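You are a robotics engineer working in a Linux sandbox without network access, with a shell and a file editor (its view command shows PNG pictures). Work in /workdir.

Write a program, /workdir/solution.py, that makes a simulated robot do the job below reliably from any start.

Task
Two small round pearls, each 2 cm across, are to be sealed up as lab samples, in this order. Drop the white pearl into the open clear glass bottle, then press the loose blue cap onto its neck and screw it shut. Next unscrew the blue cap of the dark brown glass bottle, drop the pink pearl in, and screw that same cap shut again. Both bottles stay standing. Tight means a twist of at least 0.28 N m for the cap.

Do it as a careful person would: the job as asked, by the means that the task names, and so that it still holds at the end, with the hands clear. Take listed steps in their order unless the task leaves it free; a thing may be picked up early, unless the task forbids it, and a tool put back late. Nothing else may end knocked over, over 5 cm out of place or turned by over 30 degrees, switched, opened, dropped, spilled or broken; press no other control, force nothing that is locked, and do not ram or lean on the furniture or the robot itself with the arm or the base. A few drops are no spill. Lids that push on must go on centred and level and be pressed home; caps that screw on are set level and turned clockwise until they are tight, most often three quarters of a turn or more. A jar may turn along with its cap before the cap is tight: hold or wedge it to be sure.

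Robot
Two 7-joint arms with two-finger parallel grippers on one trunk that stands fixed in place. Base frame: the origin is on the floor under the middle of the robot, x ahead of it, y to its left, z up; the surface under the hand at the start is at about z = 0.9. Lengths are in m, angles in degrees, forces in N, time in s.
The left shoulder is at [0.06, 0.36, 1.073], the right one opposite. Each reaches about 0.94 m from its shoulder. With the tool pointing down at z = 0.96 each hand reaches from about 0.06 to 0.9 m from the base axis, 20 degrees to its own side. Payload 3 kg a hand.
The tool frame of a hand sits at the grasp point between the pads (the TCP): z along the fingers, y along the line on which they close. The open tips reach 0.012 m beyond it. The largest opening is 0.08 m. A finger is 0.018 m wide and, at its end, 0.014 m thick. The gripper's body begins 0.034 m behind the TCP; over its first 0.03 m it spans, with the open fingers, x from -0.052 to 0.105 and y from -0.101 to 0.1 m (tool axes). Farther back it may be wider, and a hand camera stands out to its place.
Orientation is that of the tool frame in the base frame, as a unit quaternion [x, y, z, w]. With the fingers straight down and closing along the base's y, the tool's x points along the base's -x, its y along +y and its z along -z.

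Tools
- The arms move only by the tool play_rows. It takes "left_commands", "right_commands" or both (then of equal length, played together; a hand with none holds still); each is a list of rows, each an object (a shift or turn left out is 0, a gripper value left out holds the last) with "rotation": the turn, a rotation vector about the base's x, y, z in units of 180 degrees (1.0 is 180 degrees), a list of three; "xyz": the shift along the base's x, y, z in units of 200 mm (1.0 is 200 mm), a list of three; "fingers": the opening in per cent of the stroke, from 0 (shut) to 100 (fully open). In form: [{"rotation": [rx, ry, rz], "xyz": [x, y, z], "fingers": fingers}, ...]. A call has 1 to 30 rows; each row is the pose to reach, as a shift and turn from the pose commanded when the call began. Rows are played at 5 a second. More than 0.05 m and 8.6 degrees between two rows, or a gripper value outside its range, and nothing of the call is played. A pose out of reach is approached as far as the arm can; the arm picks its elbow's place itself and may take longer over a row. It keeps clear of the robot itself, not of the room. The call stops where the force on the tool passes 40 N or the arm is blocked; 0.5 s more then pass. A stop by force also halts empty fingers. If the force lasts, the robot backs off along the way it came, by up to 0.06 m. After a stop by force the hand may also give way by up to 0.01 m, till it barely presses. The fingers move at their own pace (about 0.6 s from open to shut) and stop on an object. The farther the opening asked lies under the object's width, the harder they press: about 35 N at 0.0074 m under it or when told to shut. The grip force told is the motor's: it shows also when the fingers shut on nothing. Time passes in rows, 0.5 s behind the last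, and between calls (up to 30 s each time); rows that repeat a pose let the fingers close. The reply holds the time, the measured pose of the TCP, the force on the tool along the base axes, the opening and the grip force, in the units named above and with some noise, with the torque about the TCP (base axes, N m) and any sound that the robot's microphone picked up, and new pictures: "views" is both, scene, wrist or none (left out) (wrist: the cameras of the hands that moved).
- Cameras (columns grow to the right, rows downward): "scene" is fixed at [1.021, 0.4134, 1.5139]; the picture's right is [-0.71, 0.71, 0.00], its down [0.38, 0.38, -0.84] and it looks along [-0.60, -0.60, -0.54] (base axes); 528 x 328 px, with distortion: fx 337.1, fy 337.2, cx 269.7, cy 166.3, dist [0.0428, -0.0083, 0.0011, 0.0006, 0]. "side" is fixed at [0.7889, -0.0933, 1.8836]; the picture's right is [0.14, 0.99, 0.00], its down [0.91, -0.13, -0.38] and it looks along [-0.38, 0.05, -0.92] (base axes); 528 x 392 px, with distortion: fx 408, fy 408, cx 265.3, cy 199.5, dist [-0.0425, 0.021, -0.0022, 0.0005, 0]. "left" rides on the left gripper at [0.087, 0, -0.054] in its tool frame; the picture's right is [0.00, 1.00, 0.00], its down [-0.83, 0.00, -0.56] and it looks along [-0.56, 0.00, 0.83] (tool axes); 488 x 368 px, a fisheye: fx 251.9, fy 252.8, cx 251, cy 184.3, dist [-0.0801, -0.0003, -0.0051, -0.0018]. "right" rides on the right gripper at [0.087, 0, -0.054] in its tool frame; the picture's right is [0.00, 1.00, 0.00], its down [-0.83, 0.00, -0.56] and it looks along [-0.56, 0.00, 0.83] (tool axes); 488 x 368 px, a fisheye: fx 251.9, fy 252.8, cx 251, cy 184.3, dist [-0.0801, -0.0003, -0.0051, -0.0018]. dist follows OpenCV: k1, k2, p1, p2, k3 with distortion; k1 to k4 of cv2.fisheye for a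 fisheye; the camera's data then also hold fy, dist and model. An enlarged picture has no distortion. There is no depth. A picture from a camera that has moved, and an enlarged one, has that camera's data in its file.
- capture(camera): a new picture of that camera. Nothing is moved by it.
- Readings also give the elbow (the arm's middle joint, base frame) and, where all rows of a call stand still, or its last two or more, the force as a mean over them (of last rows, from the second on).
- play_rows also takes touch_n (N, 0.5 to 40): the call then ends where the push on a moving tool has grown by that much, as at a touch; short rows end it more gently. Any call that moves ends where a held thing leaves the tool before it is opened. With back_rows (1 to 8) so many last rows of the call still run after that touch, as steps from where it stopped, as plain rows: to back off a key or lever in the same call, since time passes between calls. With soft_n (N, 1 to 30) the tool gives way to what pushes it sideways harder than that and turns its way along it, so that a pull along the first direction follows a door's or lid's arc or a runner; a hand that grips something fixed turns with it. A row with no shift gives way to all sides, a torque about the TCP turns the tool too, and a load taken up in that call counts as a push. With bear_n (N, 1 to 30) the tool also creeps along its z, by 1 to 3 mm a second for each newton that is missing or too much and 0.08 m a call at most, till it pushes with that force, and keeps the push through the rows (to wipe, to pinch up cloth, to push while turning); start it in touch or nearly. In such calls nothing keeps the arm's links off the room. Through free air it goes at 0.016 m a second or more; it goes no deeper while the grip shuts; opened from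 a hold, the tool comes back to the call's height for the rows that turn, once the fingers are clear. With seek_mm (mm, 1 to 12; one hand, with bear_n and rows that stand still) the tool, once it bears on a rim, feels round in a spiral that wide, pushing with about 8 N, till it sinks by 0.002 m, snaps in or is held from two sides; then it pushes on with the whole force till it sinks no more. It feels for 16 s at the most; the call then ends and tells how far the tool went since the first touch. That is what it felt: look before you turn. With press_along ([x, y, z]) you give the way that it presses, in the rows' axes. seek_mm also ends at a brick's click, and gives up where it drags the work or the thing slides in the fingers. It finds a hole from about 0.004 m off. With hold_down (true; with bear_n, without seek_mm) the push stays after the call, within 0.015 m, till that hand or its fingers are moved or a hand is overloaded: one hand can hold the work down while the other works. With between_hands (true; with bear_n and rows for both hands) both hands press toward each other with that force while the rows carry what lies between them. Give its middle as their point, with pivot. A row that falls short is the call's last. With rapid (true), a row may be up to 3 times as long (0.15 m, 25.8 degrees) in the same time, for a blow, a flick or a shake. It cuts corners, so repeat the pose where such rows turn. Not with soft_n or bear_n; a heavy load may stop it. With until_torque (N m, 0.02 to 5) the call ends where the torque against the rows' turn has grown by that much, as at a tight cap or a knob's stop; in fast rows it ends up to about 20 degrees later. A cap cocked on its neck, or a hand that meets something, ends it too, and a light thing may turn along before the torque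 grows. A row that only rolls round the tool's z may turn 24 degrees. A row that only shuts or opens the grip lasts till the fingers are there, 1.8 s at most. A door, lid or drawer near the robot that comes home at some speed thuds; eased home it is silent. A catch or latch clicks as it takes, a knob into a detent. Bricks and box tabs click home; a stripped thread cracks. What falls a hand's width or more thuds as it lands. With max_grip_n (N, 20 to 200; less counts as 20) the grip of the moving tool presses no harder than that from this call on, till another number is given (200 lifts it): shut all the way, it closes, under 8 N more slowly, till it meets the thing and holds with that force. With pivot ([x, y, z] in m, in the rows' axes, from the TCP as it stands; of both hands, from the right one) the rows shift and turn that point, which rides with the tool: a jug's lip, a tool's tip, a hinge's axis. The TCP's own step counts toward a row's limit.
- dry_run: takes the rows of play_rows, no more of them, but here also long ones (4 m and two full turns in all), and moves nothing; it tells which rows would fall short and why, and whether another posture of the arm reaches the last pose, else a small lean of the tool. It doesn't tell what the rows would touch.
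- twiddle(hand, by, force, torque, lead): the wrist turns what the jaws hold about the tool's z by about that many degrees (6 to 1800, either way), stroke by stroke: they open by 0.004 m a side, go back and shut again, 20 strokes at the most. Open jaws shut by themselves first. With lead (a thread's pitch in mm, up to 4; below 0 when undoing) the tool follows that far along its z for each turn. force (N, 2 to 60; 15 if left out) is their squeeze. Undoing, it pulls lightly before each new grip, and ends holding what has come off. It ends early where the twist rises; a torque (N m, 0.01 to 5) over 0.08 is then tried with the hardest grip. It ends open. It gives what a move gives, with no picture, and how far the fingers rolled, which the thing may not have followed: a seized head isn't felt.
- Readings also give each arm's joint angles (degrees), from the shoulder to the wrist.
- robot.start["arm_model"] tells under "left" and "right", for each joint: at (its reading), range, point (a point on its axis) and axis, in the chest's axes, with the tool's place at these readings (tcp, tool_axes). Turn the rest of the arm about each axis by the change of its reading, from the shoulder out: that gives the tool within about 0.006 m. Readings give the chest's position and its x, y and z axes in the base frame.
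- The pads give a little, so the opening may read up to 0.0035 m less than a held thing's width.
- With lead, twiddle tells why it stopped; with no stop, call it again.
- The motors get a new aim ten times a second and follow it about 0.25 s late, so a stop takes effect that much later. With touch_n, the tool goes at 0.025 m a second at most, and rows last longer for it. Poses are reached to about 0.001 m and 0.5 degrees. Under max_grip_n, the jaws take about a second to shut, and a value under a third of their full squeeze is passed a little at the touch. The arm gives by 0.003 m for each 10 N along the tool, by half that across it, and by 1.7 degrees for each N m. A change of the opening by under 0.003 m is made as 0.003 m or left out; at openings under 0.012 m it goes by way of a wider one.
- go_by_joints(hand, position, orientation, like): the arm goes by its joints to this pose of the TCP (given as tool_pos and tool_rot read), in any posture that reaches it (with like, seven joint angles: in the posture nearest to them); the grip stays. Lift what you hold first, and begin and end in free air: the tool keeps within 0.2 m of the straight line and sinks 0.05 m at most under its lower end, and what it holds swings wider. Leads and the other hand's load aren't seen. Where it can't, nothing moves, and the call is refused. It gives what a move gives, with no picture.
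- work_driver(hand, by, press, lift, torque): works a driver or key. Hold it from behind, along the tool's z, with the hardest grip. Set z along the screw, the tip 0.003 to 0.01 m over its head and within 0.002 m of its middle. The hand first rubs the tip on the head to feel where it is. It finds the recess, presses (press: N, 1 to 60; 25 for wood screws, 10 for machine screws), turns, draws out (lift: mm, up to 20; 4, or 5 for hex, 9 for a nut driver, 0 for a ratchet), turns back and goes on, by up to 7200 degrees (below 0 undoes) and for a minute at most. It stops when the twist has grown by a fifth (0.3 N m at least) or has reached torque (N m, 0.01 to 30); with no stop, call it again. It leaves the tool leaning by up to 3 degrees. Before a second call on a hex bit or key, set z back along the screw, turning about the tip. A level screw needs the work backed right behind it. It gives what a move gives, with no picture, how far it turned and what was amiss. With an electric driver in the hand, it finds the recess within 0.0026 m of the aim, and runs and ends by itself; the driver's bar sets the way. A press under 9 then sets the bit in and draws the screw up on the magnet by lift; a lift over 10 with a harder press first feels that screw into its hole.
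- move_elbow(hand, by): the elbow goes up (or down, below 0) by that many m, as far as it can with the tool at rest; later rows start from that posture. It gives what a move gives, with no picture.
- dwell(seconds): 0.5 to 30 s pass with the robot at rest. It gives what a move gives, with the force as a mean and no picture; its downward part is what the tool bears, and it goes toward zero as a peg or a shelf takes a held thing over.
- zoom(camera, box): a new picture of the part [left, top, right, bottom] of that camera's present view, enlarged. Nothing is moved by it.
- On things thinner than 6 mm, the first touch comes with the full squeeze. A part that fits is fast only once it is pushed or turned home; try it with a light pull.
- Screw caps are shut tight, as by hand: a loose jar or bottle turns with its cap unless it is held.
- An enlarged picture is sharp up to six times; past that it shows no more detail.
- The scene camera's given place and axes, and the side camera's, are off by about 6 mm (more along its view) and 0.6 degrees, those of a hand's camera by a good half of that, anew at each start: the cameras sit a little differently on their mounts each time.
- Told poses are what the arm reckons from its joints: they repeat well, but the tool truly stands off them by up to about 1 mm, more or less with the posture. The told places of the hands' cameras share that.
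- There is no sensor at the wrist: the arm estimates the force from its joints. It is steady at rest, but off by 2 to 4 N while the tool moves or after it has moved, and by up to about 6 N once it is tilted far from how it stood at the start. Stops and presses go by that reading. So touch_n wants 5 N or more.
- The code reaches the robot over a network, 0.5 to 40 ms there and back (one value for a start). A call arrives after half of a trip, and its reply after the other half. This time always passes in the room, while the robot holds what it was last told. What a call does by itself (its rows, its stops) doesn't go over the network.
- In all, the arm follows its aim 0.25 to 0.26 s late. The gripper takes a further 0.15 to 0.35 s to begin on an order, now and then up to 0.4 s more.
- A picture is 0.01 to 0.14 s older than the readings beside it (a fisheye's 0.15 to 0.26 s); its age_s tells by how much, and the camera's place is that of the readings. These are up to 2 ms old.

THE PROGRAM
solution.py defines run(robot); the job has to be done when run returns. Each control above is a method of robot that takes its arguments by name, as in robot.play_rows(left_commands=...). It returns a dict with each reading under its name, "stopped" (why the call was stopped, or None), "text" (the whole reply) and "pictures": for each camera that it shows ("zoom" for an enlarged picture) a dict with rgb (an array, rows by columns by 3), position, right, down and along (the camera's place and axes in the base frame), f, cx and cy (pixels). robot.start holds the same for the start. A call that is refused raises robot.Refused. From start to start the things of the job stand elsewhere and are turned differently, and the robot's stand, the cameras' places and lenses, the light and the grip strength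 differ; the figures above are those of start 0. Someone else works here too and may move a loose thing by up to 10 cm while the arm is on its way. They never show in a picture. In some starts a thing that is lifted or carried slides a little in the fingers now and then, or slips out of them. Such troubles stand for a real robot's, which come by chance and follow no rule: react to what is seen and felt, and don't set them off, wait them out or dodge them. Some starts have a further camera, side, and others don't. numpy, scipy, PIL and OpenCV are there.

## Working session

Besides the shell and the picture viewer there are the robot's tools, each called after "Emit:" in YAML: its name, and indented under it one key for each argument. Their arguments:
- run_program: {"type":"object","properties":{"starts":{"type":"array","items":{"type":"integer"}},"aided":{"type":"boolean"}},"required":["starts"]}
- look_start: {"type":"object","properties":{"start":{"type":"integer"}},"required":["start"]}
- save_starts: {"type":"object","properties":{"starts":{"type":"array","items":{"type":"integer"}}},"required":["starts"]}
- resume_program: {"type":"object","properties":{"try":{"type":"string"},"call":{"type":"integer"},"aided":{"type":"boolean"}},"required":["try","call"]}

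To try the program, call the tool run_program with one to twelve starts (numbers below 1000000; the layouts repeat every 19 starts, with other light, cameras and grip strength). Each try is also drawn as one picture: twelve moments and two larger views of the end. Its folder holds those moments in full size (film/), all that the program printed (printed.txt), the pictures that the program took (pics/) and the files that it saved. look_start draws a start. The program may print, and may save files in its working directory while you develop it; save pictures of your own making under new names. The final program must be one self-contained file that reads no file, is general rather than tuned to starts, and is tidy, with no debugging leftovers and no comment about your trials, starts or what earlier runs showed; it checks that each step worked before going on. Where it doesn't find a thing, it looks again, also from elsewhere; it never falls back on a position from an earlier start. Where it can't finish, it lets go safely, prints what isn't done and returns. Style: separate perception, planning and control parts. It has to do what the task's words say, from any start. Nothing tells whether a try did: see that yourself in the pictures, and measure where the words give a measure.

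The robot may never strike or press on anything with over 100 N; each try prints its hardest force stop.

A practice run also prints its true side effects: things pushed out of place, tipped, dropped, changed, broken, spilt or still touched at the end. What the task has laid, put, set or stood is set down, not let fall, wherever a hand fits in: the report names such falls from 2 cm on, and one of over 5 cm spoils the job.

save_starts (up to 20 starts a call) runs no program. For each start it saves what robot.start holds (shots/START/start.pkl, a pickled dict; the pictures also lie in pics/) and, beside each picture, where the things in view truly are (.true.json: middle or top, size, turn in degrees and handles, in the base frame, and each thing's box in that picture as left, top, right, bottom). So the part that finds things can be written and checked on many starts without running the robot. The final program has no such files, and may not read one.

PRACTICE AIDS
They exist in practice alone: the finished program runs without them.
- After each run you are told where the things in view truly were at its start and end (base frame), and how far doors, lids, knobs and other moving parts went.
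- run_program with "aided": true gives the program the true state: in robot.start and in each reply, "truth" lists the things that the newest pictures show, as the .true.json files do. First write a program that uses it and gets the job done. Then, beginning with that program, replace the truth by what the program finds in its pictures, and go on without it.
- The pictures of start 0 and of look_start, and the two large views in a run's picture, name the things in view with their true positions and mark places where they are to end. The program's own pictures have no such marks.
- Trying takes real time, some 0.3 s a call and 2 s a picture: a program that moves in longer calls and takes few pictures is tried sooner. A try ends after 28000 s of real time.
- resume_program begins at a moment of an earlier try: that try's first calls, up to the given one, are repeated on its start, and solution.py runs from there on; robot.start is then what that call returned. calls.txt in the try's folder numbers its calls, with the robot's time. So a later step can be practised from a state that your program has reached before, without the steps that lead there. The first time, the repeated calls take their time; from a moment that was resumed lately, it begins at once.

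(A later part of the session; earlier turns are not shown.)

View /workdir/view/a.png

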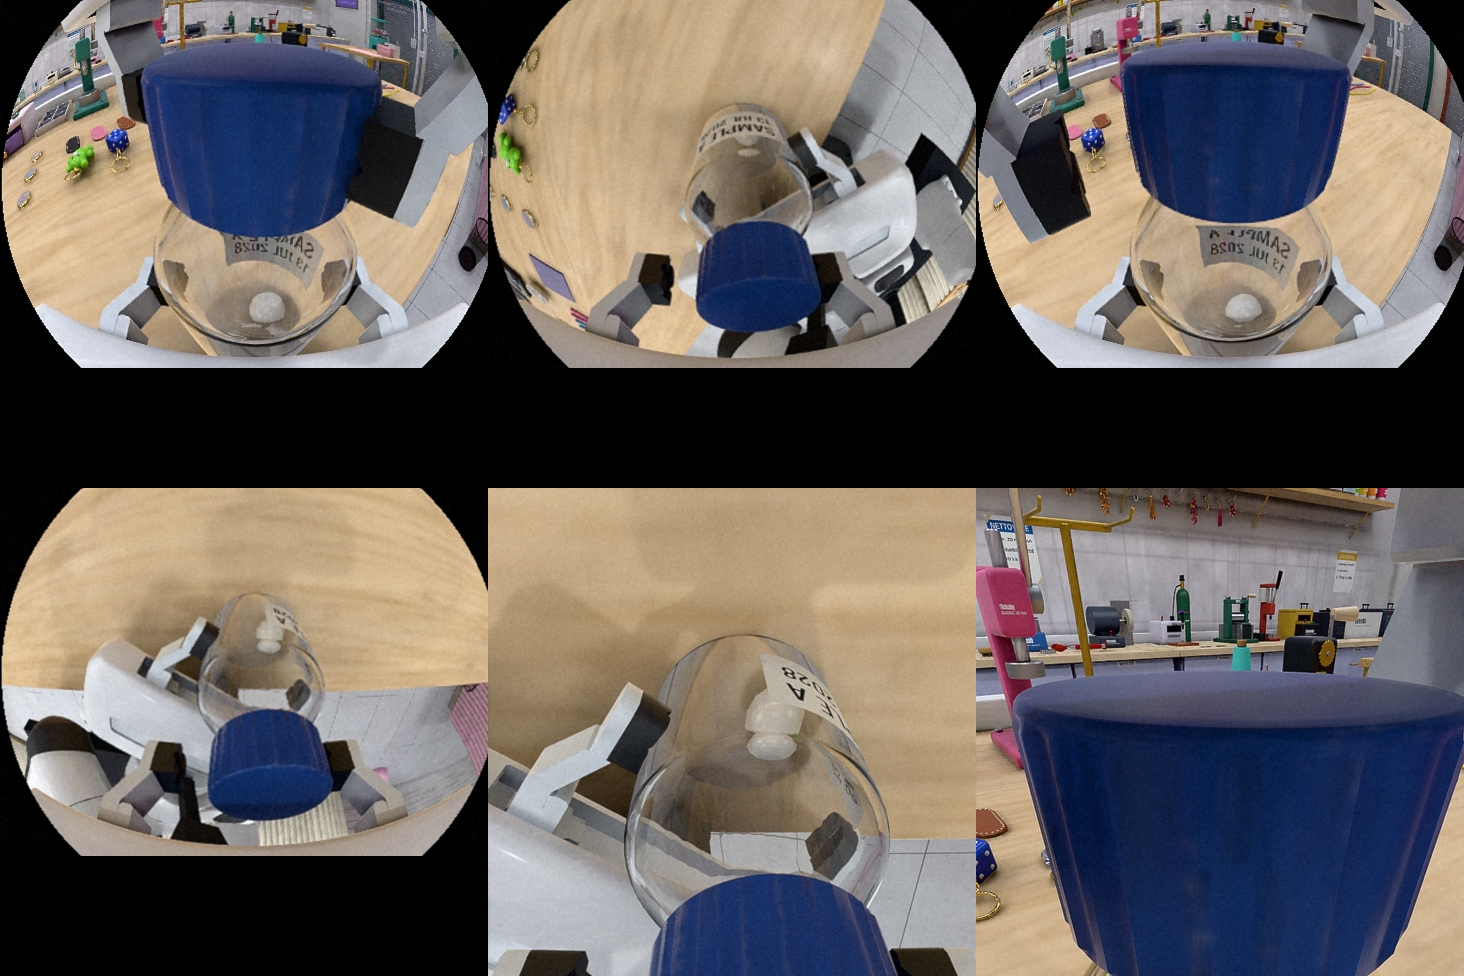

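```bash
cd /workdir && cat build.sh && wc -l src/*.py && cat src/a_head.py src/b_perception.py
```

```text
#!/bin/bash
cd /workdir
if [ "$1" = final ]; then cat src/[a-e]_*.py > solution.py; else cat src/[a-e]_*.py dev/tail.py $2 > solution.py; fi
python3 -m py_compile solution.py && wc -l solution.py
   68 src/a_head.py
  312 src/b_perception.py
  464 src/c_planning.py
  126 src/d_control.py
  400 src/e_job.py
 1370 total
"""Seal a white and a pink pearl in two screw-cap bottles, with a two-armed robot.

Perception  finds the things in the hand cameras' pictures and maps the free part of the table.
Planning    picks hand poses and arm postures that keep clear of everything on the table.
Control     moves a hand, grips, presses, turns and takes pictures.
The job     puts these together, checks each step and tries again after a mishap.

Lengths are in m, angles in degrees, forces in N and torques in N m, all in the base frame.
"""
from dataclasses import dataclass, replace
from functools import lru_cache
from itertools import product

import cv2
import numpy as np
from scipy.optimize import least_squares
from scipy.spatial.distance import cdist
from scipy.spatial.transform import Rotation

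TABLE = 0.9
BOTTLE_RADIUS = 0.035
BOTTLE_SHOULDER = TABLE + 0.1
BOTTLE_TOP = TABLE + 0.136
MOUTH_RADII = (0.0155, 0.0185)
CAP_RADIUS = 0.0233
CAP_HEIGHT = 0.0258
CAP_SHUT = TABLE + 0.129  # height of the middle of a cap that is screwed home
THREAD_PITCH = 0.0035
PEARL_RADIUS = 0.0111
PEARL_HEIGHT = 0.0125

SIDES = ("left", "right")
UP = np.array([0.0, 0.0, 1.0])


class Mishap(Exception):
    """A step did not go as it should; the job may look again and retry it."""


def unit(v):
    v = np.asarray(v, float)
    return v / np.linalg.norm(v, axis=-1, keepdims=True)


def turn(axis, degrees):
    """Rotation matrix about a unit axis; a stack of them for an array of angles."""
    x, y, z = axis
    k = np.array([[0, -z, y], [z, 0, -x], [-y, x, 0]])
    a = np.radians(degrees)[..., None, None]
    return np.eye(3) + np.sin(a) * k + (1 - np.cos(a)) * (k @ k)


def apply(rot, v):
    return np.einsum("...ij,...j->...i", rot, v)


def at_height(xy, z):
    return np.array([xy[0], xy[1], z], float)


def apart(a, b):
    """Level distance between two places."""
    return float(np.hypot(a[0] - b[0], a[1] - b[1]))


def circle(radius, z=0.0, count=120):
    a = np.linspace(0, 2 * np.pi, count, endpoint=False)
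    return np.c_[radius * np.cos(a), radius * np.sin(a), np.full(count, z)]


# ---------------------------------------------------------------------------------------------- perception

class Grid:
    """Square cells on a level plane; rows run along x and columns along y."""

    def __init__(self, low, high, step):
        self.low, self.step = np.array(low, float), step
        self.xy = np.stack(np.meshgrid(*(np.arange(a, b, step) for a, b in zip(low, high)), indexing="ij"), -1)

    def points(self, z):
        return np.dstack([self.xy, np.full(self.xy.shape[:2], z)])

    def near(self, place, radius):
        return np.linalg.norm(self.xy - place[:2], axis=-1) < radius

    def read(self, values, points):
        """The values of the cells that these points lie over."""
        index = np.rint((points[..., :2] - self.low) / self.step).astype(int)
        index = np.clip(index, 0, np.array(values.shape) - 1)
        return values[index[..., 0], index[..., 1]]


WORK_AREA = Grid((0.3, -0.8), (1.1, 0.8), 0.002)


class View:
    """A hand camera's picture (fisheye or enlarged), placed with the correction for that camera's mount."""

    def __init__(self, picture, mount):
        self.picture = picture
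        self.rgb = np.asarray(picture["rgb"], np.float32)
        told = np.array([picture[axis] for axis in ("right", "down", "along")], float)
        self.origin = np.asarray(picture["position"], float) + mount[:3] @ told
        self.axes = Rotation.from_rotvec(mount[3:]).as_matrix() @ told

    def project(self, points):
        x, y, z = np.moveaxis((points - self.origin) @ self.axes.T, -1, 0)
        p = self.picture
        if p.get("model") == "fisheye":
            radius = np.hypot(x, y) + 1e-9
            angle = np.minimum(np.arctan2(radius, z), np.pi / 2)
            scale = angle * (1 + sum(k * angle ** (2 * i + 2) for i, k in enumerate(p["dist"]))) / radius
        else:
            scale = 1 / np.maximum(z, 1e-6)
        return np.stack([p["cx"] + p["f"] * scale * x, p["cy"] + p.get("fy", p["f"]) * scale * y], -1)

    def shows(self, points):
        uv = self.project(points)
        ahead = unit(points - self.origin) @ self.axes[2] > np.cos(np.radians(65))
        return ahead & ((uv > 0) & (uv < np.array(self.rgb.shape[1::-1]) - 1)).all(-1)

    def colours(self, points):
        """The colours seen at an array (rows by columns) of points."""
        return sample(self.rgb, self.project(points))

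    def on_level(self, point, z):
        """Where the line of sight through a point meets a height."""
        return self.origin + (point - self.origin) * (z - self.origin[2]) / (point[2] - self.origin[2])

    def pixel_size(self, point):
        return np.linalg.norm(point - self.origin) / self.picture["f"]


def sample(image, uv):
    return cv2.remap(image, uv.astype(np.float32), None, cv2.INTER_LINEAR, borderMode=cv2.BORDER_REPLICATE)


def blur(image, sigma):
    return cv2.GaussianBlur(image.astype(np.float32), (0, 0), sigma)


def tone(rgb):
    return np.log(np.asarray(rgb, np.float32) + 8)


def hue(tones):
    """Blue over green and red over green; shade changes neither."""
    return tones[..., [2, 0]] - tones[..., [1]]


def is_wood(rgb):
    blue, red = np.moveaxis(hue(tone(rgb)), -1, 0)
    return (blue < -0.12) & (blue > -0.5) & (red > 0.03) & (red < 0.3) & (rgb[..., 1] > 80)


def is_blue(rgb):
    blue, red = np.moveaxis(hue(tone(rgb)), -1, 0)
    return (blue > 0.28) & (red < -0.05) & (rgb[..., 2] - rgb[..., 0] > 30)


class Look:
    """How a round thing shows in pictures.

    height     of its middle
    size       radius of a ball that holds it
    outlines   convex point sets about its middle, each with the sign of `contrast` inside its outline
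    likeness   rates each cell of a top-down picture, drawn at `height`, as the thing's middle
    contrast   a grey picture with an edge along the outlines
    confirms   checks a place where the outlines fit
    """

    def confirms(self, view, centre):
        return True


class CapLook(Look):
    """A blue cylinder."""
    size = 0.027
    outlines = [(np.vstack([circle(CAP_RADIUS, z) for z in (-CAP_HEIGHT / 2, CAP_HEIGHT / 2)]), 1)]
    least_likeness, least_edge, least_share = 0.2, 12, 0.6

    def __init__(self, height):
        self.height = height

    def likeness(self, flat, step):
        blue = is_blue(flat)
        return blur(blue, 0.014 / step) - blur(blue, 0.035 / step)

    def contrast(self, rgb):
        return rgb[..., 2] - rgb[..., :2].mean(-1)

    def confirms(self, view, centre):
        return is_blue(view.colours(centre + circle(0.6 * CAP_RADIUS)[None])).mean() > 0.7


class MouthLook(Look):
    """The rim of an open glass bottle: a dark ring."""
    height, size = BOTTLE_TOP, 0.022
    outlines = [(circle(MOUTH_RADII[0]), 1), (circle(MOUTH_RADII[1]), -1)]
    least_likeness, least_edge, least_share = 0.4, 0.1, 0.6

    def likeness(self, flat, step):
        light = self.contrast(flat)
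        radius, margin = np.mean(MOUTH_RADII), 0.005

        def shifted(offset):
            shift = np.float32([[1, 0, -offset[1] / step], [0, 1, -offset[0] / step]])
            return cv2.warpAffine(light, shift, light.shape[::-1], borderMode=cv2.BORDER_REPLICATE)

        dips = [np.minimum(shifted(way * (radius - margin)), shifted(way * (radius + margin))) - shifted(way * radius)
                for way in circle(1, count=24)]
        return np.clip(np.array(dips) / 0.12, -0.4, 1).mean(0)

    def contrast(self, rgb):
        return tone(rgb[..., 1])


class PearlLook(Look):
    """A small, flat, rounded thing of one pale tint, with bare wood round it."""
    height, size = TABLE + PEARL_HEIGHT / 2, 0.012
    outlines = [(np.vstack([circle(PEARL_RADIUS * np.cos(a), PEARL_HEIGHT / 2 * np.sin(a), 48)
                            for a in np.linspace(-1.2, 1.2, 13)]), 1)]
    least_likeness, least_edge, least_share = 0.15, 0.04, 0.7

    def __init__(self, tint):
        self.tint = np.array(tint)  # its hue less that of the wood

    def likeness(self, flat, step):
        wood = cv2.medianBlur(flat.astype(np.uint8), 2 * int(0.03 / step) + 1)
        change = tone(blur(flat, 0.001 / step)) - tone(wood)
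        match = np.exp(-((hue(change) - self.tint) ** 2).sum(-1) / 0.1 ** 2) * (change[..., 1] > -0.2)
        other = np.linalg.norm(hue(change), axis=-1) > 0.1
        return blur(match, 0.004 / step) - 2 * np.maximum(blur(other, 0.016 / step) - 0.2, 0)

    def contrast(self, rgb):
        return tone(rgb) @ np.float32([-0.5, -0.5, 1])

    def confirms(self, view, centre):
        inside = view.colours(centre + np.array([circle(r * PEARL_RADIUS) for r in (0.2, 0.4, 0.6)])).reshape(-1, 3)
        around = view.colours(centre + np.array([circle(r * PEARL_RADIUS) for r in (1.4, 1.8)])).reshape(-1, 3)
        bare = is_wood(around)
        if bare.mean() < 0.6:
            return False
        change = np.median(tone(inside), 0) - np.median(tone(around[bare]), 0)
        return np.linalg.norm(hue(change) - self.tint) < 0.09 and change[1] > -0.15


WHITE_PEARL = PearlLook((0.2, -0.13))
PINK_PEARL = PearlLook((0.27, 0.05))
LOOSE_CAP = CapLook(TABLE + CAP_HEIGHT / 2)
CAPPED_BOTTLE = CapLook(CAP_SHUT)
OPEN_BOTTLE = MouthLook()


def likely_places(views, look, grid=WORK_AREA, count=5):
    """The places most like the thing, best first; each with the views that show it there, the clearest first."""
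    points = grid.points(look.height)
    maps = np.array([np.maximum(look.likeness(view.colours(points), grid.step), 0) * view.shows(points)
                     for view in views])
    total = maps.sum(0) * (maps.max(0) > look.least_likeness)
    found = []
    while len(found) < count and total.any():
        i, j = np.unravel_index(total.argmax(), total.shape)
        clearest = [views[k] for k in np.argsort(-maps[:, i, j]) if maps[k, i, j] > look.least_likeness]
        found.append((points[i, j], clearest))
        total[grid.near(points[i, j], 1.5 * look.size)] = 0
    return found


def edge_points(view, look, grey, centre, rot, reach):
    """Follow the expected outlines and find the strongest edge within `reach` pixels across each piece of them.

    Gives the model points, the outward normals in the picture, and the edges' offsets along these normals.
    """
    normals = circle(1, count=72)[:, :2]
    offsets = np.arange(-reach - 1, reach + 2)
    pieces = []
    for shape, sign in look.outlines:
        model = shape[(view.project(centre + shape @ rot.T) @ normals.T).argmax(0)]
        uv = view.project(centre + model @ rot.T)
        profile = sign * sample(grey, uv[:, None] + offsets[:, None] * normals[:, None])
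        drop = np.maximum(profile[:, :-2] - profile[:, 2:], 0)
        top = drop.argmax(1)[:, None]
        weight = drop ** 4 * (np.abs(np.arange(drop.shape[1]) - top) <= 2) + 1e-12
        edge = (uv * normals).sum(1) + weight @ offsets[1:-1] / weight.sum(1)
        clear = (drop.max(1) > look.least_edge) & view.shows(centre + model @ rot.T)
        pieces.append((model[clear], normals[clear], edge[clear]))
    return [np.concatenate(part) for part in zip(*pieces)]


def fit_outline(view, look, centre, rot=np.eye(3), hinge=None):
    """Fit a thing's middle, and its lean about `hinge` if one is given. None if too little of the outline matches."""
    grey = blur(look.contrast(view.rgb), 1.0)
    pixel = view.pixel_size(centre)
    whole = 72 * len(look.outlines)

    def pose(p):
        return centre + p[:3] / 1000, rot if hinge is None else turn(hinge, p[3]) @ rot

    def misfit(p):
        middle, axes = pose(p)
        return np.r_[(view.project(middle + model @ axes.T) * normals).sum(1) - edges, 0.01 * p]

    p = np.zeros(4)
    for share in (0.3, 0.15, 0.06, 0.03):
        reach = max(3, int(share * look.size / pixel))
        model, normals, edges = edge_points(view, look, grey, *pose(p), reach)
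        if len(edges) < whole * look.least_share:
            return None
        p = least_squares(misfit, p, loss="cauchy", f_scale=reach / 4).x
    matched = np.abs(misfit(p)[:len(edges)]) < max(1.2, 0.0005 / pixel)
    return pose(p) if matched.sum() >= whole * look.least_share else None


def measure(view, look, expected, within):
    """A thing's middle in an enlarged view, by its direction and apparent size. None if it isn't near `expected`."""
    span = within + 0.04
    grid = Grid(expected[:2] - span, expected[:2] + span, 0.001)
    for place, _ in likely_places([view], look, grid, count=3):
        fit = fit_outline(view, look, place) if apart(place, expected) < within else None
        if fit is None:
            continue
        centre = fit[0]
        size_fits = abs(centre[2] - look.height) < 0.008 + 0.06 * (view.origin[2] - look.height)
        if size_fits and look.confirms(view, centre):
            return centre
    return None


def is_dark_glass(view, place):
    """Whether the wall of the bottle at this place is dark where it faces the camera."""
    wall = np.array([circle(0.9 * BOTTLE_RADIUS, z) for z in np.linspace(TABLE + 0.03, BOTTLE_SHOULDER, 6)])
    facing = wall[0, :, :2] @ (view.origin - place)[:2] > 0
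    colours = view.colours(at_height(place, 0) + wall[:, facing])
    return np.mean(colours[..., 1] < 70) > 0.35


def lies_inside(view, look, place):
    """Whether a pearl shows on a bottle's floor, in a view from straight over its mouth."""
    return True


def calibrate(sightings, height):
    """The shift and turn of a hand camera's mount, from one thing of known height measured from several poses.

    A sighting is (view, the middle measured in it). The thing's place and a small error of its apparent size are
    fitted along. None if the sightings don't agree.
    """
    seen = [view.axes @ (centre - view.origin) for view, centre in sightings]

    def misfit(p):
        errors = []
        for (view, _), ray in zip(sightings, seen):
            camera = View(view.picture, p[:6])
            error = camera.axes @ (at_height(p[7:], height) - camera.origin) - ray * (1 + p[6])
            along = unit(ray) * (error @ unit(ray))
            errors.append((error - along) / 0.0003 + along / 0.0007)
        return np.r_[np.ravel(errors), p[:3] / 0.004, p[3:6] / np.radians(0.4), p[6] / 0.005]

    fit = least_squares(misfit, np.r_[np.zeros(7), sightings[0][1][:2]], x_scale=0.001)
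    return fit.x[:6] if np.abs(fit.fun).max() < 5 else None


def map_table(views):
    """Masks over the work area: the bare table top, and the table top with all that lies on it."""
    points = WORK_AREA.points(TABLE)
    bare = np.zeros(points.shape[:2], bool)
    for view in views:
        flat = blur(view.colours(points), 1.0)
        wooden = view.shows(points) & is_wood(flat)
        if wooden.any():
            change = tone(flat) - np.median(tone(flat[wooden]), 0)
            spotty = np.abs(tone(flat) - tone(cv2.medianBlur(flat.astype(np.uint8), 21))).max(-1) > 0.09
            bare |= wooden & ~spotty & (np.linalg.norm(hue(change), axis=-1) < 0.12) & (change[..., 1] > -0.45)
    bare = cv2.morphologyEx(bare.astype(np.uint8), cv2.MORPH_OPEN, np.ones((7, 7), np.uint8))
    top = np.zeros_like(bare)
    regions = cv2.findContours(bare, cv2.RETR_EXTERNAL, cv2.CHAIN_APPROX_SIMPLE)[0]
    if regions:
        cv2.fillConvexPoly(top, cv2.convexHull(max(regions, key=cv2.contourArea)), 1)
    return bare > 0, cv2.erode(top, np.ones((13, 13), np.uint8)) > 0
```

```bash
cd /workdir && cat src/c_planning.py
```

```text
# ------------------------------------------------------------------------------------------------ planning

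FULLY_OPEN = 0.08
OVER_BOTTLES = BOTTLE_TOP + 0.08  # TCP height at which a hand and its load pass over the bottles
CLUTTER_TOP = TABLE + 0.03
EASY_REACH = 0.72  # level distance from a shoulder
HOLD_HEIGHT = TABLE + 0.058
TWIST_HEIGHT = CAP_SHUT + 0.007
LOOKOUTS = ((0.5, 0.25, 180), (0.62, 0.1, 110), (0.62, 0.1, 250))  # ahead of a shoulder, inward of it, camera's side
HALF_STROKE = 35  # a hand on the cap can turn this far either way without meeting the holding hand's camera


def angle_about(axis, a, b):
    sine = np.cross(a, b) @ axis
    cosine = (a * b).sum(-1) - (a @ axis) * (b @ axis)
    return np.degrees(np.arctan2(sine, cosine))


def two_turns(outer, inner, a, b):
    """Angles about two axes that take direction a to b: both solutions stacked, NaN where there is none."""
    a, b = np.broadcast_arrays(unit(a), unit(b))
    cos = outer @ inner
    normal = np.cross(outer, inner)
    alpha = (b @ outer - cos * (a @ inner)) / (1 - cos ** 2)
    beta = (a @ inner - cos * (b @ outer)) / (1 - cos ** 2)
    rest = (1 - alpha ** 2 - beta ** 2 - 2 * alpha * beta * cos) / (normal @ normal)
    gamma = np.sqrt(np.where(rest >= 0, rest, np.nan))[:, None]
    flat = alpha[:, None] * outer + beta[:, None] * inner
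    between = np.concatenate([flat + gamma * normal, flat - gamma * normal])
    return angle_about(outer, between, np.tile(b, (2, 1))), angle_about(inner, np.tile(a, (2, 1)), between)


def spaced(a, b, step):
    """Evenly spaced values from a to b, at most `step` apart in each coordinate."""
    return np.linspace(a, b, int(np.ceil(np.abs(np.subtract(b, a)).max() / step)) + 1)


def pointing(azimuth, tilt=0):
    """Tool axes with the camera out toward `azimuth` and the fingers down, or tilted up that way (90 is level)."""
    return turn(UP, azimuth + 180) @ turn((0, 1, 0), 180 + tilt)


class Arm:
    """Kinematics of one arm, and balls that cover its links."""

    def __init__(self, start, side):
        model = start["arm_model"][side]
        axes, origin = np.array(start["chest axes"], float), np.array(start["chest position"], float)
        self.side = side
        self.at = np.array(model["at"], float)
        self.low, self.high = np.array(model["range"], float).T
        self.point = origin + np.array(model["point"]) @ axes
        self.axis = unit(np.array(model["axis"]) @ axes)
        self.tcp = origin + np.array(model["tcp"]) @ axes
        self.rot = Rotation.from_matrix((np.array(model["tool_axes"]) @ axes).T).as_matrix()
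        self.shoulder = self.point[0]
        self.link, self.centres, self.radii = self._cover()
        parked = self.postures(self.shoulder + (0.42, 0.1 * self.shoulder[1], 0.25), pointing(180))
        self.rest = parked[np.abs(parked[:, [0, 2, 4]]).sum(1).argmin()]

    def _cover(self):
        shoulder, bend, elbow, wrist = self.point[[0, 2, 3, 4]]
        fore = self.axis[4] * np.sign(self.axis[4] @ (wrist - elbow))
        out, z = self.axis[5] * np.sign(self.axis[0] @ UP), self.rot[:, 2]
        rods = [(2, shoulder, 0.25 * shoulder + 0.75 * bend, 0.06),
                (2, 0.25 * shoulder + 0.75 * bend, elbow, 0.065),
                (3, elbow - 0.055 * self.axis[3], elbow + 0.055 * self.axis[3], 0.06),
                (3, elbow, wrist - 0.3 * fore, 0.065),
                (4, wrist - 0.3 * fore, wrist - 0.22 * fore, 0.058),
                (4, wrist - 0.2 * fore + 0.03 * out, wrist - 0.1 * fore + 0.08 * out, 0.045),
                (4, wrist - 0.1 * fore + 0.085 * out, wrist + 0.085 * out, 0.042),
                (4, wrist + 0.075 * out, wrist + 0.04 * out, 0.058),
                (5, wrist + 0.02 * out, wrist - 0.005 * out, 0.055),
                (5, wrist, self.tcp - 0.21 * z, 0.05),
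                (5, self.tcp - 0.25 * z, self.tcp - 0.14 * z, 0.047)]
        balls = [(link, centre, radius) for link, a, b, radius in rods for centre in spaced(a, b, 0.6 * radius)]
        return map(np.array, zip(*balls))

    def links(self, q):
        """Turn and shift of each link from where the model has it, for an array of postures."""
        q = np.atleast_2d(q)
        rot, shift = np.tile(np.eye(3), (len(q), 1, 1)), np.zeros((len(q), 3))
        rots, shifts = [], []
        for k in range(7):
            step = turn(self.axis[k], q[:, k] - self.at[k])
            shift = shift + apply(rot, self.point[k] - step @ self.point[k])
            rot = rot @ step
            rots.append(rot)
            shifts.append(shift)
        return np.stack(rots, 1), np.stack(shifts, 1)

    def tool(self, q):
        rots, shifts = self.links(q)
        return rots[:, 6] @ self.tcp + shifts[:, 6], rots[:, 6] @ self.rot

    def body(self, q):
        rots, shifts = self.links(q)
        return apply(rots[:, self.link], self.centres) + shifts[:, self.link]

    def slack(self, q, swing=0):
        """Degrees to the nearest joint limit or to a straight elbow, with the last joint swinging either way."""
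        play = np.minimum(q - self.low, self.high - q)
        play[..., 6] -= swing
        return np.minimum(play.min(-1), q[..., 3] - 27)

    def postures(self, pos, rot):
        """The postures that reach a pose, one set for every few degrees of the last joint."""
        shoulder, elbow, wrist, flange = self.point[[0, 3, 4, 6]]
        axis = self.axis
        d7 = np.arange(self.low[6], self.high[6], 2.0) - self.at[6]
        whole = rot @ self.rot.T
        r6 = whole @ turn(axis[6], -d7)
        moved = pos + whole @ (flange - self.tcp) + r6 @ (wrist - flange)
        upper, lower = np.linalg.norm(shoulder - elbow), np.linalg.norm(wrist - elbow)
        cos = (upper ** 2 + lower ** 2 - ((moved - shoulder) ** 2).sum(1)) / (2 * upper * lower)
        d7, r6, moved, cos = (values[np.abs(cos) < 1] for values in (d7, r6, moved, cos))
        folded = angle_about(axis[3], wrist - elbow, shoulder - elbow)
        d4 = folded - np.sign(folded) * np.degrees(np.arccos(cos))
        r4 = turn(axis[3], d4)
        from_forearm = apply(r4.swapaxes(1, 2), shoulder - elbow) + elbow - wrist
        d5, d6 = two_turns(axis[4], axis[5], apply(r6.swapaxes(1, 2), shoulder - moved), from_forearm)
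        r3 = np.tile(r6, (2, 1, 1)) @ (np.tile(r4, (2, 1, 1)) @ turn(axis[4], d5) @ turn(axis[5], d6)).swapaxes(1, 2)
        d1, d2 = two_turns(axis[0], axis[1], axis[2], r3 @ axis[2])
        rest = (turn(axis[0], d1) @ turn(axis[1], d2)).swapaxes(1, 2) @ np.tile(r3, (2, 1, 1))
        d3 = angle_about(axis[2], axis[1], rest @ axis[1])
        q = self.at + np.c_[d1, d2, d3, np.tile(d4, 4), np.tile(d5, 2), np.tile(d6, 2), np.tile(d7, 4)]
        q = (q - self.low) % 360 + self.low
        return q[self.slack(q) > 0]


def hand_boxes(opening):
    """Boxes (low and high corner, in tool axes) that cover a hand: four for the body, four for the fingers."""
    body = [((-0.022, -0.103, -0.07), (0.022, 0.103, -0.035)),
            ((-0.036, -0.103, -0.142), (0.036, 0.103, -0.07)),
            ((-0.052, -0.017, -0.086), (-0.022, 0.017, -0.045)),
            ((0.036, -0.013, -0.095), (0.111, 0.013, -0.05))]
    fingers = [((-0.009, way * opening / 2, back), (0.009, way * (opening / 2 + thick), back + 0.024))
               for way in (-1, 1) for back, thick in ((-0.012, 0.016), (-0.036, 0.026))]
    return np.sort(np.array(body + fingers), axis=1)


@lru_cache
def hand_points(opening):
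    """Points on the surface of the hand's body, and of its fingers."""
    groups = []
    for low, high in hand_boxes(opening):
        points = np.array(list(product(*(spaced(a, b, 0.015) for a, b in zip(low, high)))))
        groups.append(points[(np.isclose(points, low) | np.isclose(points, high)).any(1)])
    return np.vstack(groups[:4]), np.vstack(groups[4:])


def corner_gap(across, up):
    """Distance from an upright column, given the distances from its side and from its top."""
    return np.hypot(np.maximum(across, 0), np.maximum(up, 0)) + np.minimum(np.maximum(across, up), 0)


def distance_from(mask):
    return cv2.distanceTransform((~mask).astype(np.uint8), cv2.DIST_L2, 5) * WORK_AREA.step


@dataclass
class Room:
    """What one arm has to keep clear of."""
    from_clutter: np.ndarray  # level distance, over the work area
    columns: list  # (place, radius, top) of the known things
    other: Arm
    other_posture: np.ndarray

    def gaps(self, points, radius):
        """Least distances of each set of balls from the table, the things on it, the other arm and its hand."""
        z = points[..., 2]
        things = corner_gap(WORK_AREA.read(self.from_clutter, points) - 0.003, z - CLUTTER_TOP)
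        for place, size, top in self.columns:
            across = np.linalg.norm(points[..., :2] - place[:2], axis=-1) - size
            things = np.minimum(things, corner_gap(across, z - top) - 0.003)
        balls = cdist(points.reshape(-1, 3), self.other.body(self.other_posture)[0]) - self.other.radii
        arm = balls.min(1).reshape(z.shape) - 0.015
        hand = np.full(z.shape, np.inf)
        near = arm < 0.2
        pos, rot = (part[0] for part in self.other.tool(self.other_posture))
        local, boxes = ((points[near] - pos) @ rot)[:, None], hand_boxes(FULLY_OPEN)
        outside = np.maximum(np.maximum(boxes[:, 0] - local, local - boxes[:, 1]), 0)
        hand[near] = np.linalg.norm(outside, axis=-1).min(1) - 0.001
        return np.stack([(gap - radius).min(-1) for gap in (z - TABLE, things, arm, hand)], -1)

    def hand_gaps(self, pos, rot, opening):
        """Gaps of the hand's body and fingers at each of some poses."""
        return np.concatenate([self.gaps(pos[:, None] + points @ rot.swapaxes(-1, -2), margin)
                               for points, margin in zip(hand_points(opening), (0.003, 0))], -1)

    def arm_gaps(self, arm, q):
        return self.gaps(arm.body(q), arm.radii + 0.005)


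@dataclass(eq=False)
class Thing:
    name: str
    look: Look
    width: float
    dark_glass: bool = None  # bottles only
    on_table: bool = True  # it belongs to the things that should show on the table
    place: np.ndarray = None  # where it was last seen there

    @property
    def is_bottle(self):
        return self.dark_glass is not None

    @property
    def centre(self):
        return at_height(self.place, self.look.height)

    def columns(self):
        if self.is_bottle:
            return [(self.place, BOTTLE_RADIUS, BOTTLE_SHOULDER + 0.005), (self.place, CAP_RADIUS, BOTTLE_TOP + 0.011)]
        return [(self.place, self.width / 2, 2 * self.look.height - TABLE)]


@dataclass
class Table:
    """What is known of the table: the things of the job, and level distances from all else and from its edge."""
    things: list
    from_clutter: np.ndarray
    from_edge: np.ndarray

    def lying_about(self, but=None):
        return [thing for thing in self.things if thing.on_table and thing.place is not None and thing is not but]

    def is_taken(self, place, but):
        """Whether a bottle other than this thing is known to stand at a place."""
        return any(thing.is_bottle and apart(thing.place, place) < BOTTLE_RADIUS for thing in self.lying_about(but))

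    def chart(self, bare, top):
        for thing in self.lying_about():
            bare = bare | WORK_AREA.near(thing.place, thing.width / 2 + 0.015)
        self.from_clutter, self.from_edge = distance_from(top & ~bare), distance_from(~top)

    def room(self, other, other_posture, but=None):
        columns = [column for thing in self.lying_about(but) for column in thing.columns()]
        return Room(self.from_clutter, columns, other, other_posture)

    def from_things(self, but=None):
        return np.min([np.linalg.norm(WORK_AREA.xy - thing.place, axis=-1) - thing.width / 2
                       for thing in self.lying_about(but)], 0)

    def free_spots(self, thing, near):
        """Places with bare table round them for this thing, the roomiest and nearest to `near` first."""
        room = np.min([self.from_clutter, self.from_edge, self.from_things(but=thing) - 0.03], 0)
        xy, room = WORK_AREA.xy[::15, ::15].reshape(-1, 2), room[::15, ::15].ravel()
        cost = np.linalg.norm(xy - near[:2], axis=1) - 3 * np.minimum(room, 0.1)
        return [xy[k] for k in np.argsort(cost) if room[k] > thing.width / 2 + 0.025]


def crowding(gaps):
    """A cost that grows as gaps shrink below three centimetres, and is endless where one closes."""
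    cost = 2 * np.maximum(1 - gaps / 0.03, 0) ** 2 + 4 * np.maximum(1 - gaps / 0.006, 0) ** 2
    return np.where(gaps > 0, cost, np.inf).sum(-1)


@dataclass
class Way:
    """A hand's approach at one orientation: from the first stop, in free air, straight on through the others."""
    arm: Arm
    rot: np.ndarray
    stops: np.ndarray
    opening: float
    cost: float = 0.0
    swing: float = 0.0  # the hand is to turn this far either way at the last stop
    postures: np.ndarray = None


def posture_chains(way):
    """Each posture at the way's first stop, with those that the arm passes from there by the least joint motion."""
    path = np.vstack([way.stops[:1]] + [spaced(a, b, 0.06)[1:] for a, b in zip(way.stops, way.stops[1:])])
    chain = []
    for pos in path:
        postures = way.arm.postures(pos, way.rot)
        if not len(postures):
            return np.empty((0, len(path), 7))
        chain.append(postures[cdist(chain[-1], postures).argmin(1)] if chain else postures)
    chains = np.stack(chain, 1)
    return chains[np.abs(np.diff(chains, axis=1)).max((1, 2)) < 25]


def rated(way, room, limit=np.inf):
    """The way with its best postures and its full cost. None if it can't be gone, or only above the limit."""
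    arm, chains = way.arm, posture_chains(way)
    slack = arm.slack(chains, way.swing).min(1)
    strain = np.abs(chains[:, 0] - arm.rest) @ [1, 1, 1, 0.3, 0.6, 0.3, 0.2] / 100
    costs = way.cost + np.where(slack > 4, strain + 3 * np.maximum(1 - slack / 25, 0) ** 2, np.inf)
    if not (costs < limit).any():
        return None
    path = np.vstack([spaced(a, b, 0.03) for a, b in zip(way.stops, way.stops[1:])])
    swings = turn(UP, spaced(-way.swing, way.swing, 20)) @ way.rot
    costs += crowding(np.minimum(room.hand_gaps(path, way.rot, way.opening).min(0),
                                 room.hand_gaps(way.stops[-1:], swings, way.opening).min(0)))
    best = [k for k in np.argsort(costs)[:60:2] if costs[k] < limit]
    if not best:
        return None
    gaps = room.arm_gaps(arm, chains[best].reshape(-1, 7)).reshape(len(best), chains.shape[1], -1)
    costs = costs[best] + crowding(gaps.min(1))
    return replace(way, cost=costs.min(), postures=chains[best[costs.argmin()]]) if costs.min() < limit else None


def cheapest(ways, room, count=1):
    """Up to `count` ways that can be gone, the cheapest first."""
    found = []
    for way in sorted(ways, key=lambda w: w.cost):
        limit = found[-1].cost if len(found) == count else np.inf
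        if way.cost < limit and (way := rated(way, room, limit)):
            found = sorted(found + [way], key=lambda w: w.cost)[:count]
    return found


def from_above(arm, rot, stops, opening, cost=0.0, swing=0.0, height=OVER_BOTTLES):
    """Ways down through these stops: from straight above them, and from nearer to the shoulder."""
    top = at_height(stops[0], height)
    inward = unit((arm.shoulder - top) * (1, 1, 0))
    return [Way(arm, rot, np.array([top + pull * inward, *stops]), opening, cost + 20 * pull, swing)
            for pull in (0, 0.04)]


def fingers_over(point, azimuth, tilt, lift):
    """The pose that has the middle of the pads' lowest corner region on a point, and the tips `lift` under it."""
    rot = pointing(azimuth, tilt)
    lean = np.radians(tilt)
    across = -0.011 * np.sin(lean)
    lowest = 0.012 * np.cos(lean) + 0.009 * abs(np.sin(lean))
    along = (lowest - lift + across * np.sin(lean)) / np.cos(lean)
    return point - rot @ (across, 0, along), rot


def pearl_ways(arm, centre, opening, pause):
    """Ways that bring the pads' ends to a pearl's middle, upright or, to reach farther, leaning."""
    ways = []
    for azimuth, tilt in product(range(0, 360, 15), (0, 15, -15, 30, 45)):
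        pos, rot = fingers_over(centre, azimuth, tilt, 0.004)
        ways += from_above(arm, rot, [pos + pause * UP, pos], opening, cost=abs(tilt) / 12)
    return ways


def table_ways(arm, thing, place):
    """Ways that take a pearl or a cap from this place on the table, or put it there."""
    centre = at_height(place, thing.look.height)
    if thing.look is not LOOSE_CAP:
        return pearl_ways(arm, centre, 0.04, pause=0.04)
    stops = [centre + 0.06 * UP, centre + 0.005 * UP]
    return [way for azimuth in range(0, 360, 15) for way in from_above(arm, pointing(azimuth), stops, 0.066)]


def drop_ways(arm, place):
    """Ways that bring a pearl just over a bottle's mouth."""
    return pearl_ways(arm, at_height(place, BOTTLE_TOP + 0.009), 0.03, pause=0.016)


def peek_ways(arm, place, camera):
    """Ways that have the camera, which is at this point of the tool frame, straight over a bottle's mouth."""
    ways = []
    for azimuth, tilt in product(range(0, 360, 30), (0, 15)):
        rot = pointing(azimuth, -tilt)
        pos = at_height(place - (rot @ camera)[:2], OVER_BOTTLES)
        ways.append(Way(arm, rot, np.array([pos, pos + 0.001 * UP]), FULLY_OPEN, tilt / 15))
    return ways


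def lookout_way(arm, ahead, inward, azimuth):
    pos = arm.shoulder + (ahead, -inward * np.sign(arm.shoulder[1]), 0.17)
    return Way(arm, pointing(azimuth), np.array([pos, pos + 0.001 * UP]), FULLY_OPEN)


def calibration_ways(arm, place):
    """Ways to look at a bottle's top from two heights with the hand turned far either way."""
    stops = [at_height(place, BOTTLE_TOP + z) for z in (0.09, 0.04)]
    return [way for azimuth in range(0, 360, 30) for swing, cost in ((90, 0), (60, 1))
            for way in from_above(arm, pointing(azimuth), stops, FULLY_OPEN, cost, swing, BOTTLE_TOP + 0.1)]


def hold_ways(arm, place):
    """Ways that lower a level hand behind a bottle and then take it round the body."""
    ways = []
    for azimuth, (back, cost) in product(range(-135, 136, 5), ((0.035, 0), (0.015, 1))):
        rot = pointing(azimuth, 86)
        ahead = unit(rot[:, 2] * (1, 1, 0))
        pos = at_height(place, HOLD_HEIGHT) - 0.004 * ahead
        behind = pos - back * ahead
        stops = [at_height(behind, BOTTLE_TOP + 0.11), at_height(behind, BOTTLE_TOP + 0.03), behind, pos]
        ways.append(Way(arm, rot, np.array(stops), FULLY_OPEN, cost))
    return ways


def twist_ways(arm, place, hold_rot):
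    """Ways down onto a held bottle's cap, with the camera away from the holding hand."""
    azimuth = np.degrees(np.arctan2(hold_rot[1, 2], hold_rot[0, 2]))
    stops = [at_height(place, TWIST_HEIGHT + z) for z in (0.03, 0)]
    return from_above(arm, pointing(azimuth), stops, 0.06, swing=HALF_STROKE)


def carry_ways(arm, place, spot):
    """Ways that take a bottle by its top and carry it, barely lifted, to another spot."""
    stops = [at_height(place, CAP_SHUT + 0.037), at_height(place, CAP_SHUT), at_height(spot, CAP_SHUT)]
    return [way for azimuth in range(0, 360, 15) for way in from_above(arm, pointing(azimuth), stops, 0.066)]


def plan_hold(table, holder, worker, bottle, cap):
    """The best way for one arm to hold a bottle so that the other can work its top and fetch a loose cap."""
    choices = []
    for way in cheapest(hold_ways(holder, bottle.place), table.room(worker, worker.rest, bottle), count=30):
        beside = way.postures[-1]
        work = [cheapest(twist_ways(worker, bottle.place, way.rot), table.room(holder, beside, bottle))]
        if cap.on_table and work[0]:
            work.append(cheapest(table_ways(worker, cap, cap.place), table.room(holder, beside, cap)))
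        if all(work):
            choices.append(replace(way, cost=way.cost + sum(ways[0].cost for ways in work)))
        if len(choices) == 4:
            break
    return min(choices, key=lambda w: w.cost, default=None)


def best_hold(table, arms, bottle, cap):
    """The better of the two arms' holds; None if neither has one."""
    ways = [plan_hold(table, *pair, bottle, cap) for pair in (arms, arms[::-1])]
    return min(filter(None, ways), key=lambda w: w.cost, default=None)


def plan_carry(table, arms, bottle, cap):
    """A way to carry a bottle, over bare table, to a spot nearby where it can be held and worked."""
    clear = np.min([table.from_clutter, table.from_edge, table.from_things(but=bottle)], 0)
    between_arms = np.mean([arm.shoulder[:2] for arm in arms], 0) + (0.55, 0)
    spots = [spot for spot in table.free_spots(bottle, (bottle.place + between_arms) / 2)
             if apart(spot, bottle.place) > 0.04 and WORK_AREA.read(
                 clear, spaced(bottle.place, spot, 0.01)[3:]).min() > BOTTLE_RADIUS + 0.012]
    choices = []
    for spot in spots[:20]:
        moved = replace(bottle, place=spot)
        after = replace(table, things=[moved if thing is bottle else thing for thing in table.things])
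        carries = [way for arm, other in (arms, arms[::-1])
                   for way in cheapest(carry_ways(arm, bottle.place, spot), table.room(other, other.rest, bottle))]
        if carries and (hold := best_hold(after, arms, moved, cap)):
            choices += [replace(way, cost=way.cost + hold.cost + 20 * apart(spot, bottle.place)) for way in carries]
        if len(choices) >= 6:
            break
    return min(choices, key=lambda w: w.cost, default=None)


def route(arm, room, start, goal, opening):
    """Postures that take the arm from start to goal by its joints, clear of the room. None if none is found."""
    def raised(q, degrees):
        return q - np.array([0, degrees, 0, 0, 0, 0, 0])

    def clearance(q):
        gaps = np.c_[room.hand_gaps(*arm.tool(q), opening), room.arm_gaps(arm, q)].min(1)
        return np.where(arm.slack(q) > 0, gaps, -1)

    needed = min(0.03, clearance(np.array([start, goal])).min() - 0.003)
    detours = [[]]
    for degrees in (8, 16, 30):
        detours += [[raised((start + goal) / 2, degrees)], [raised(start, degrees), raised(goal, degrees)]]
    detours += [[arm.rest], [raised(start, 20), arm.rest, raised(goal, 20)]]
    for detour in detours:
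        legs = list(zip([start] + detour, detour + [goal]))
        if all(clearance(spaced(a, b, 4)).min() > needed for a, b in legs):
            return [a + (b - a) * t for a, b in legs for t in spaced(0, 1, 60 / max(60, np.abs(b - a)[:6].max()))[1:]]
    return None
```

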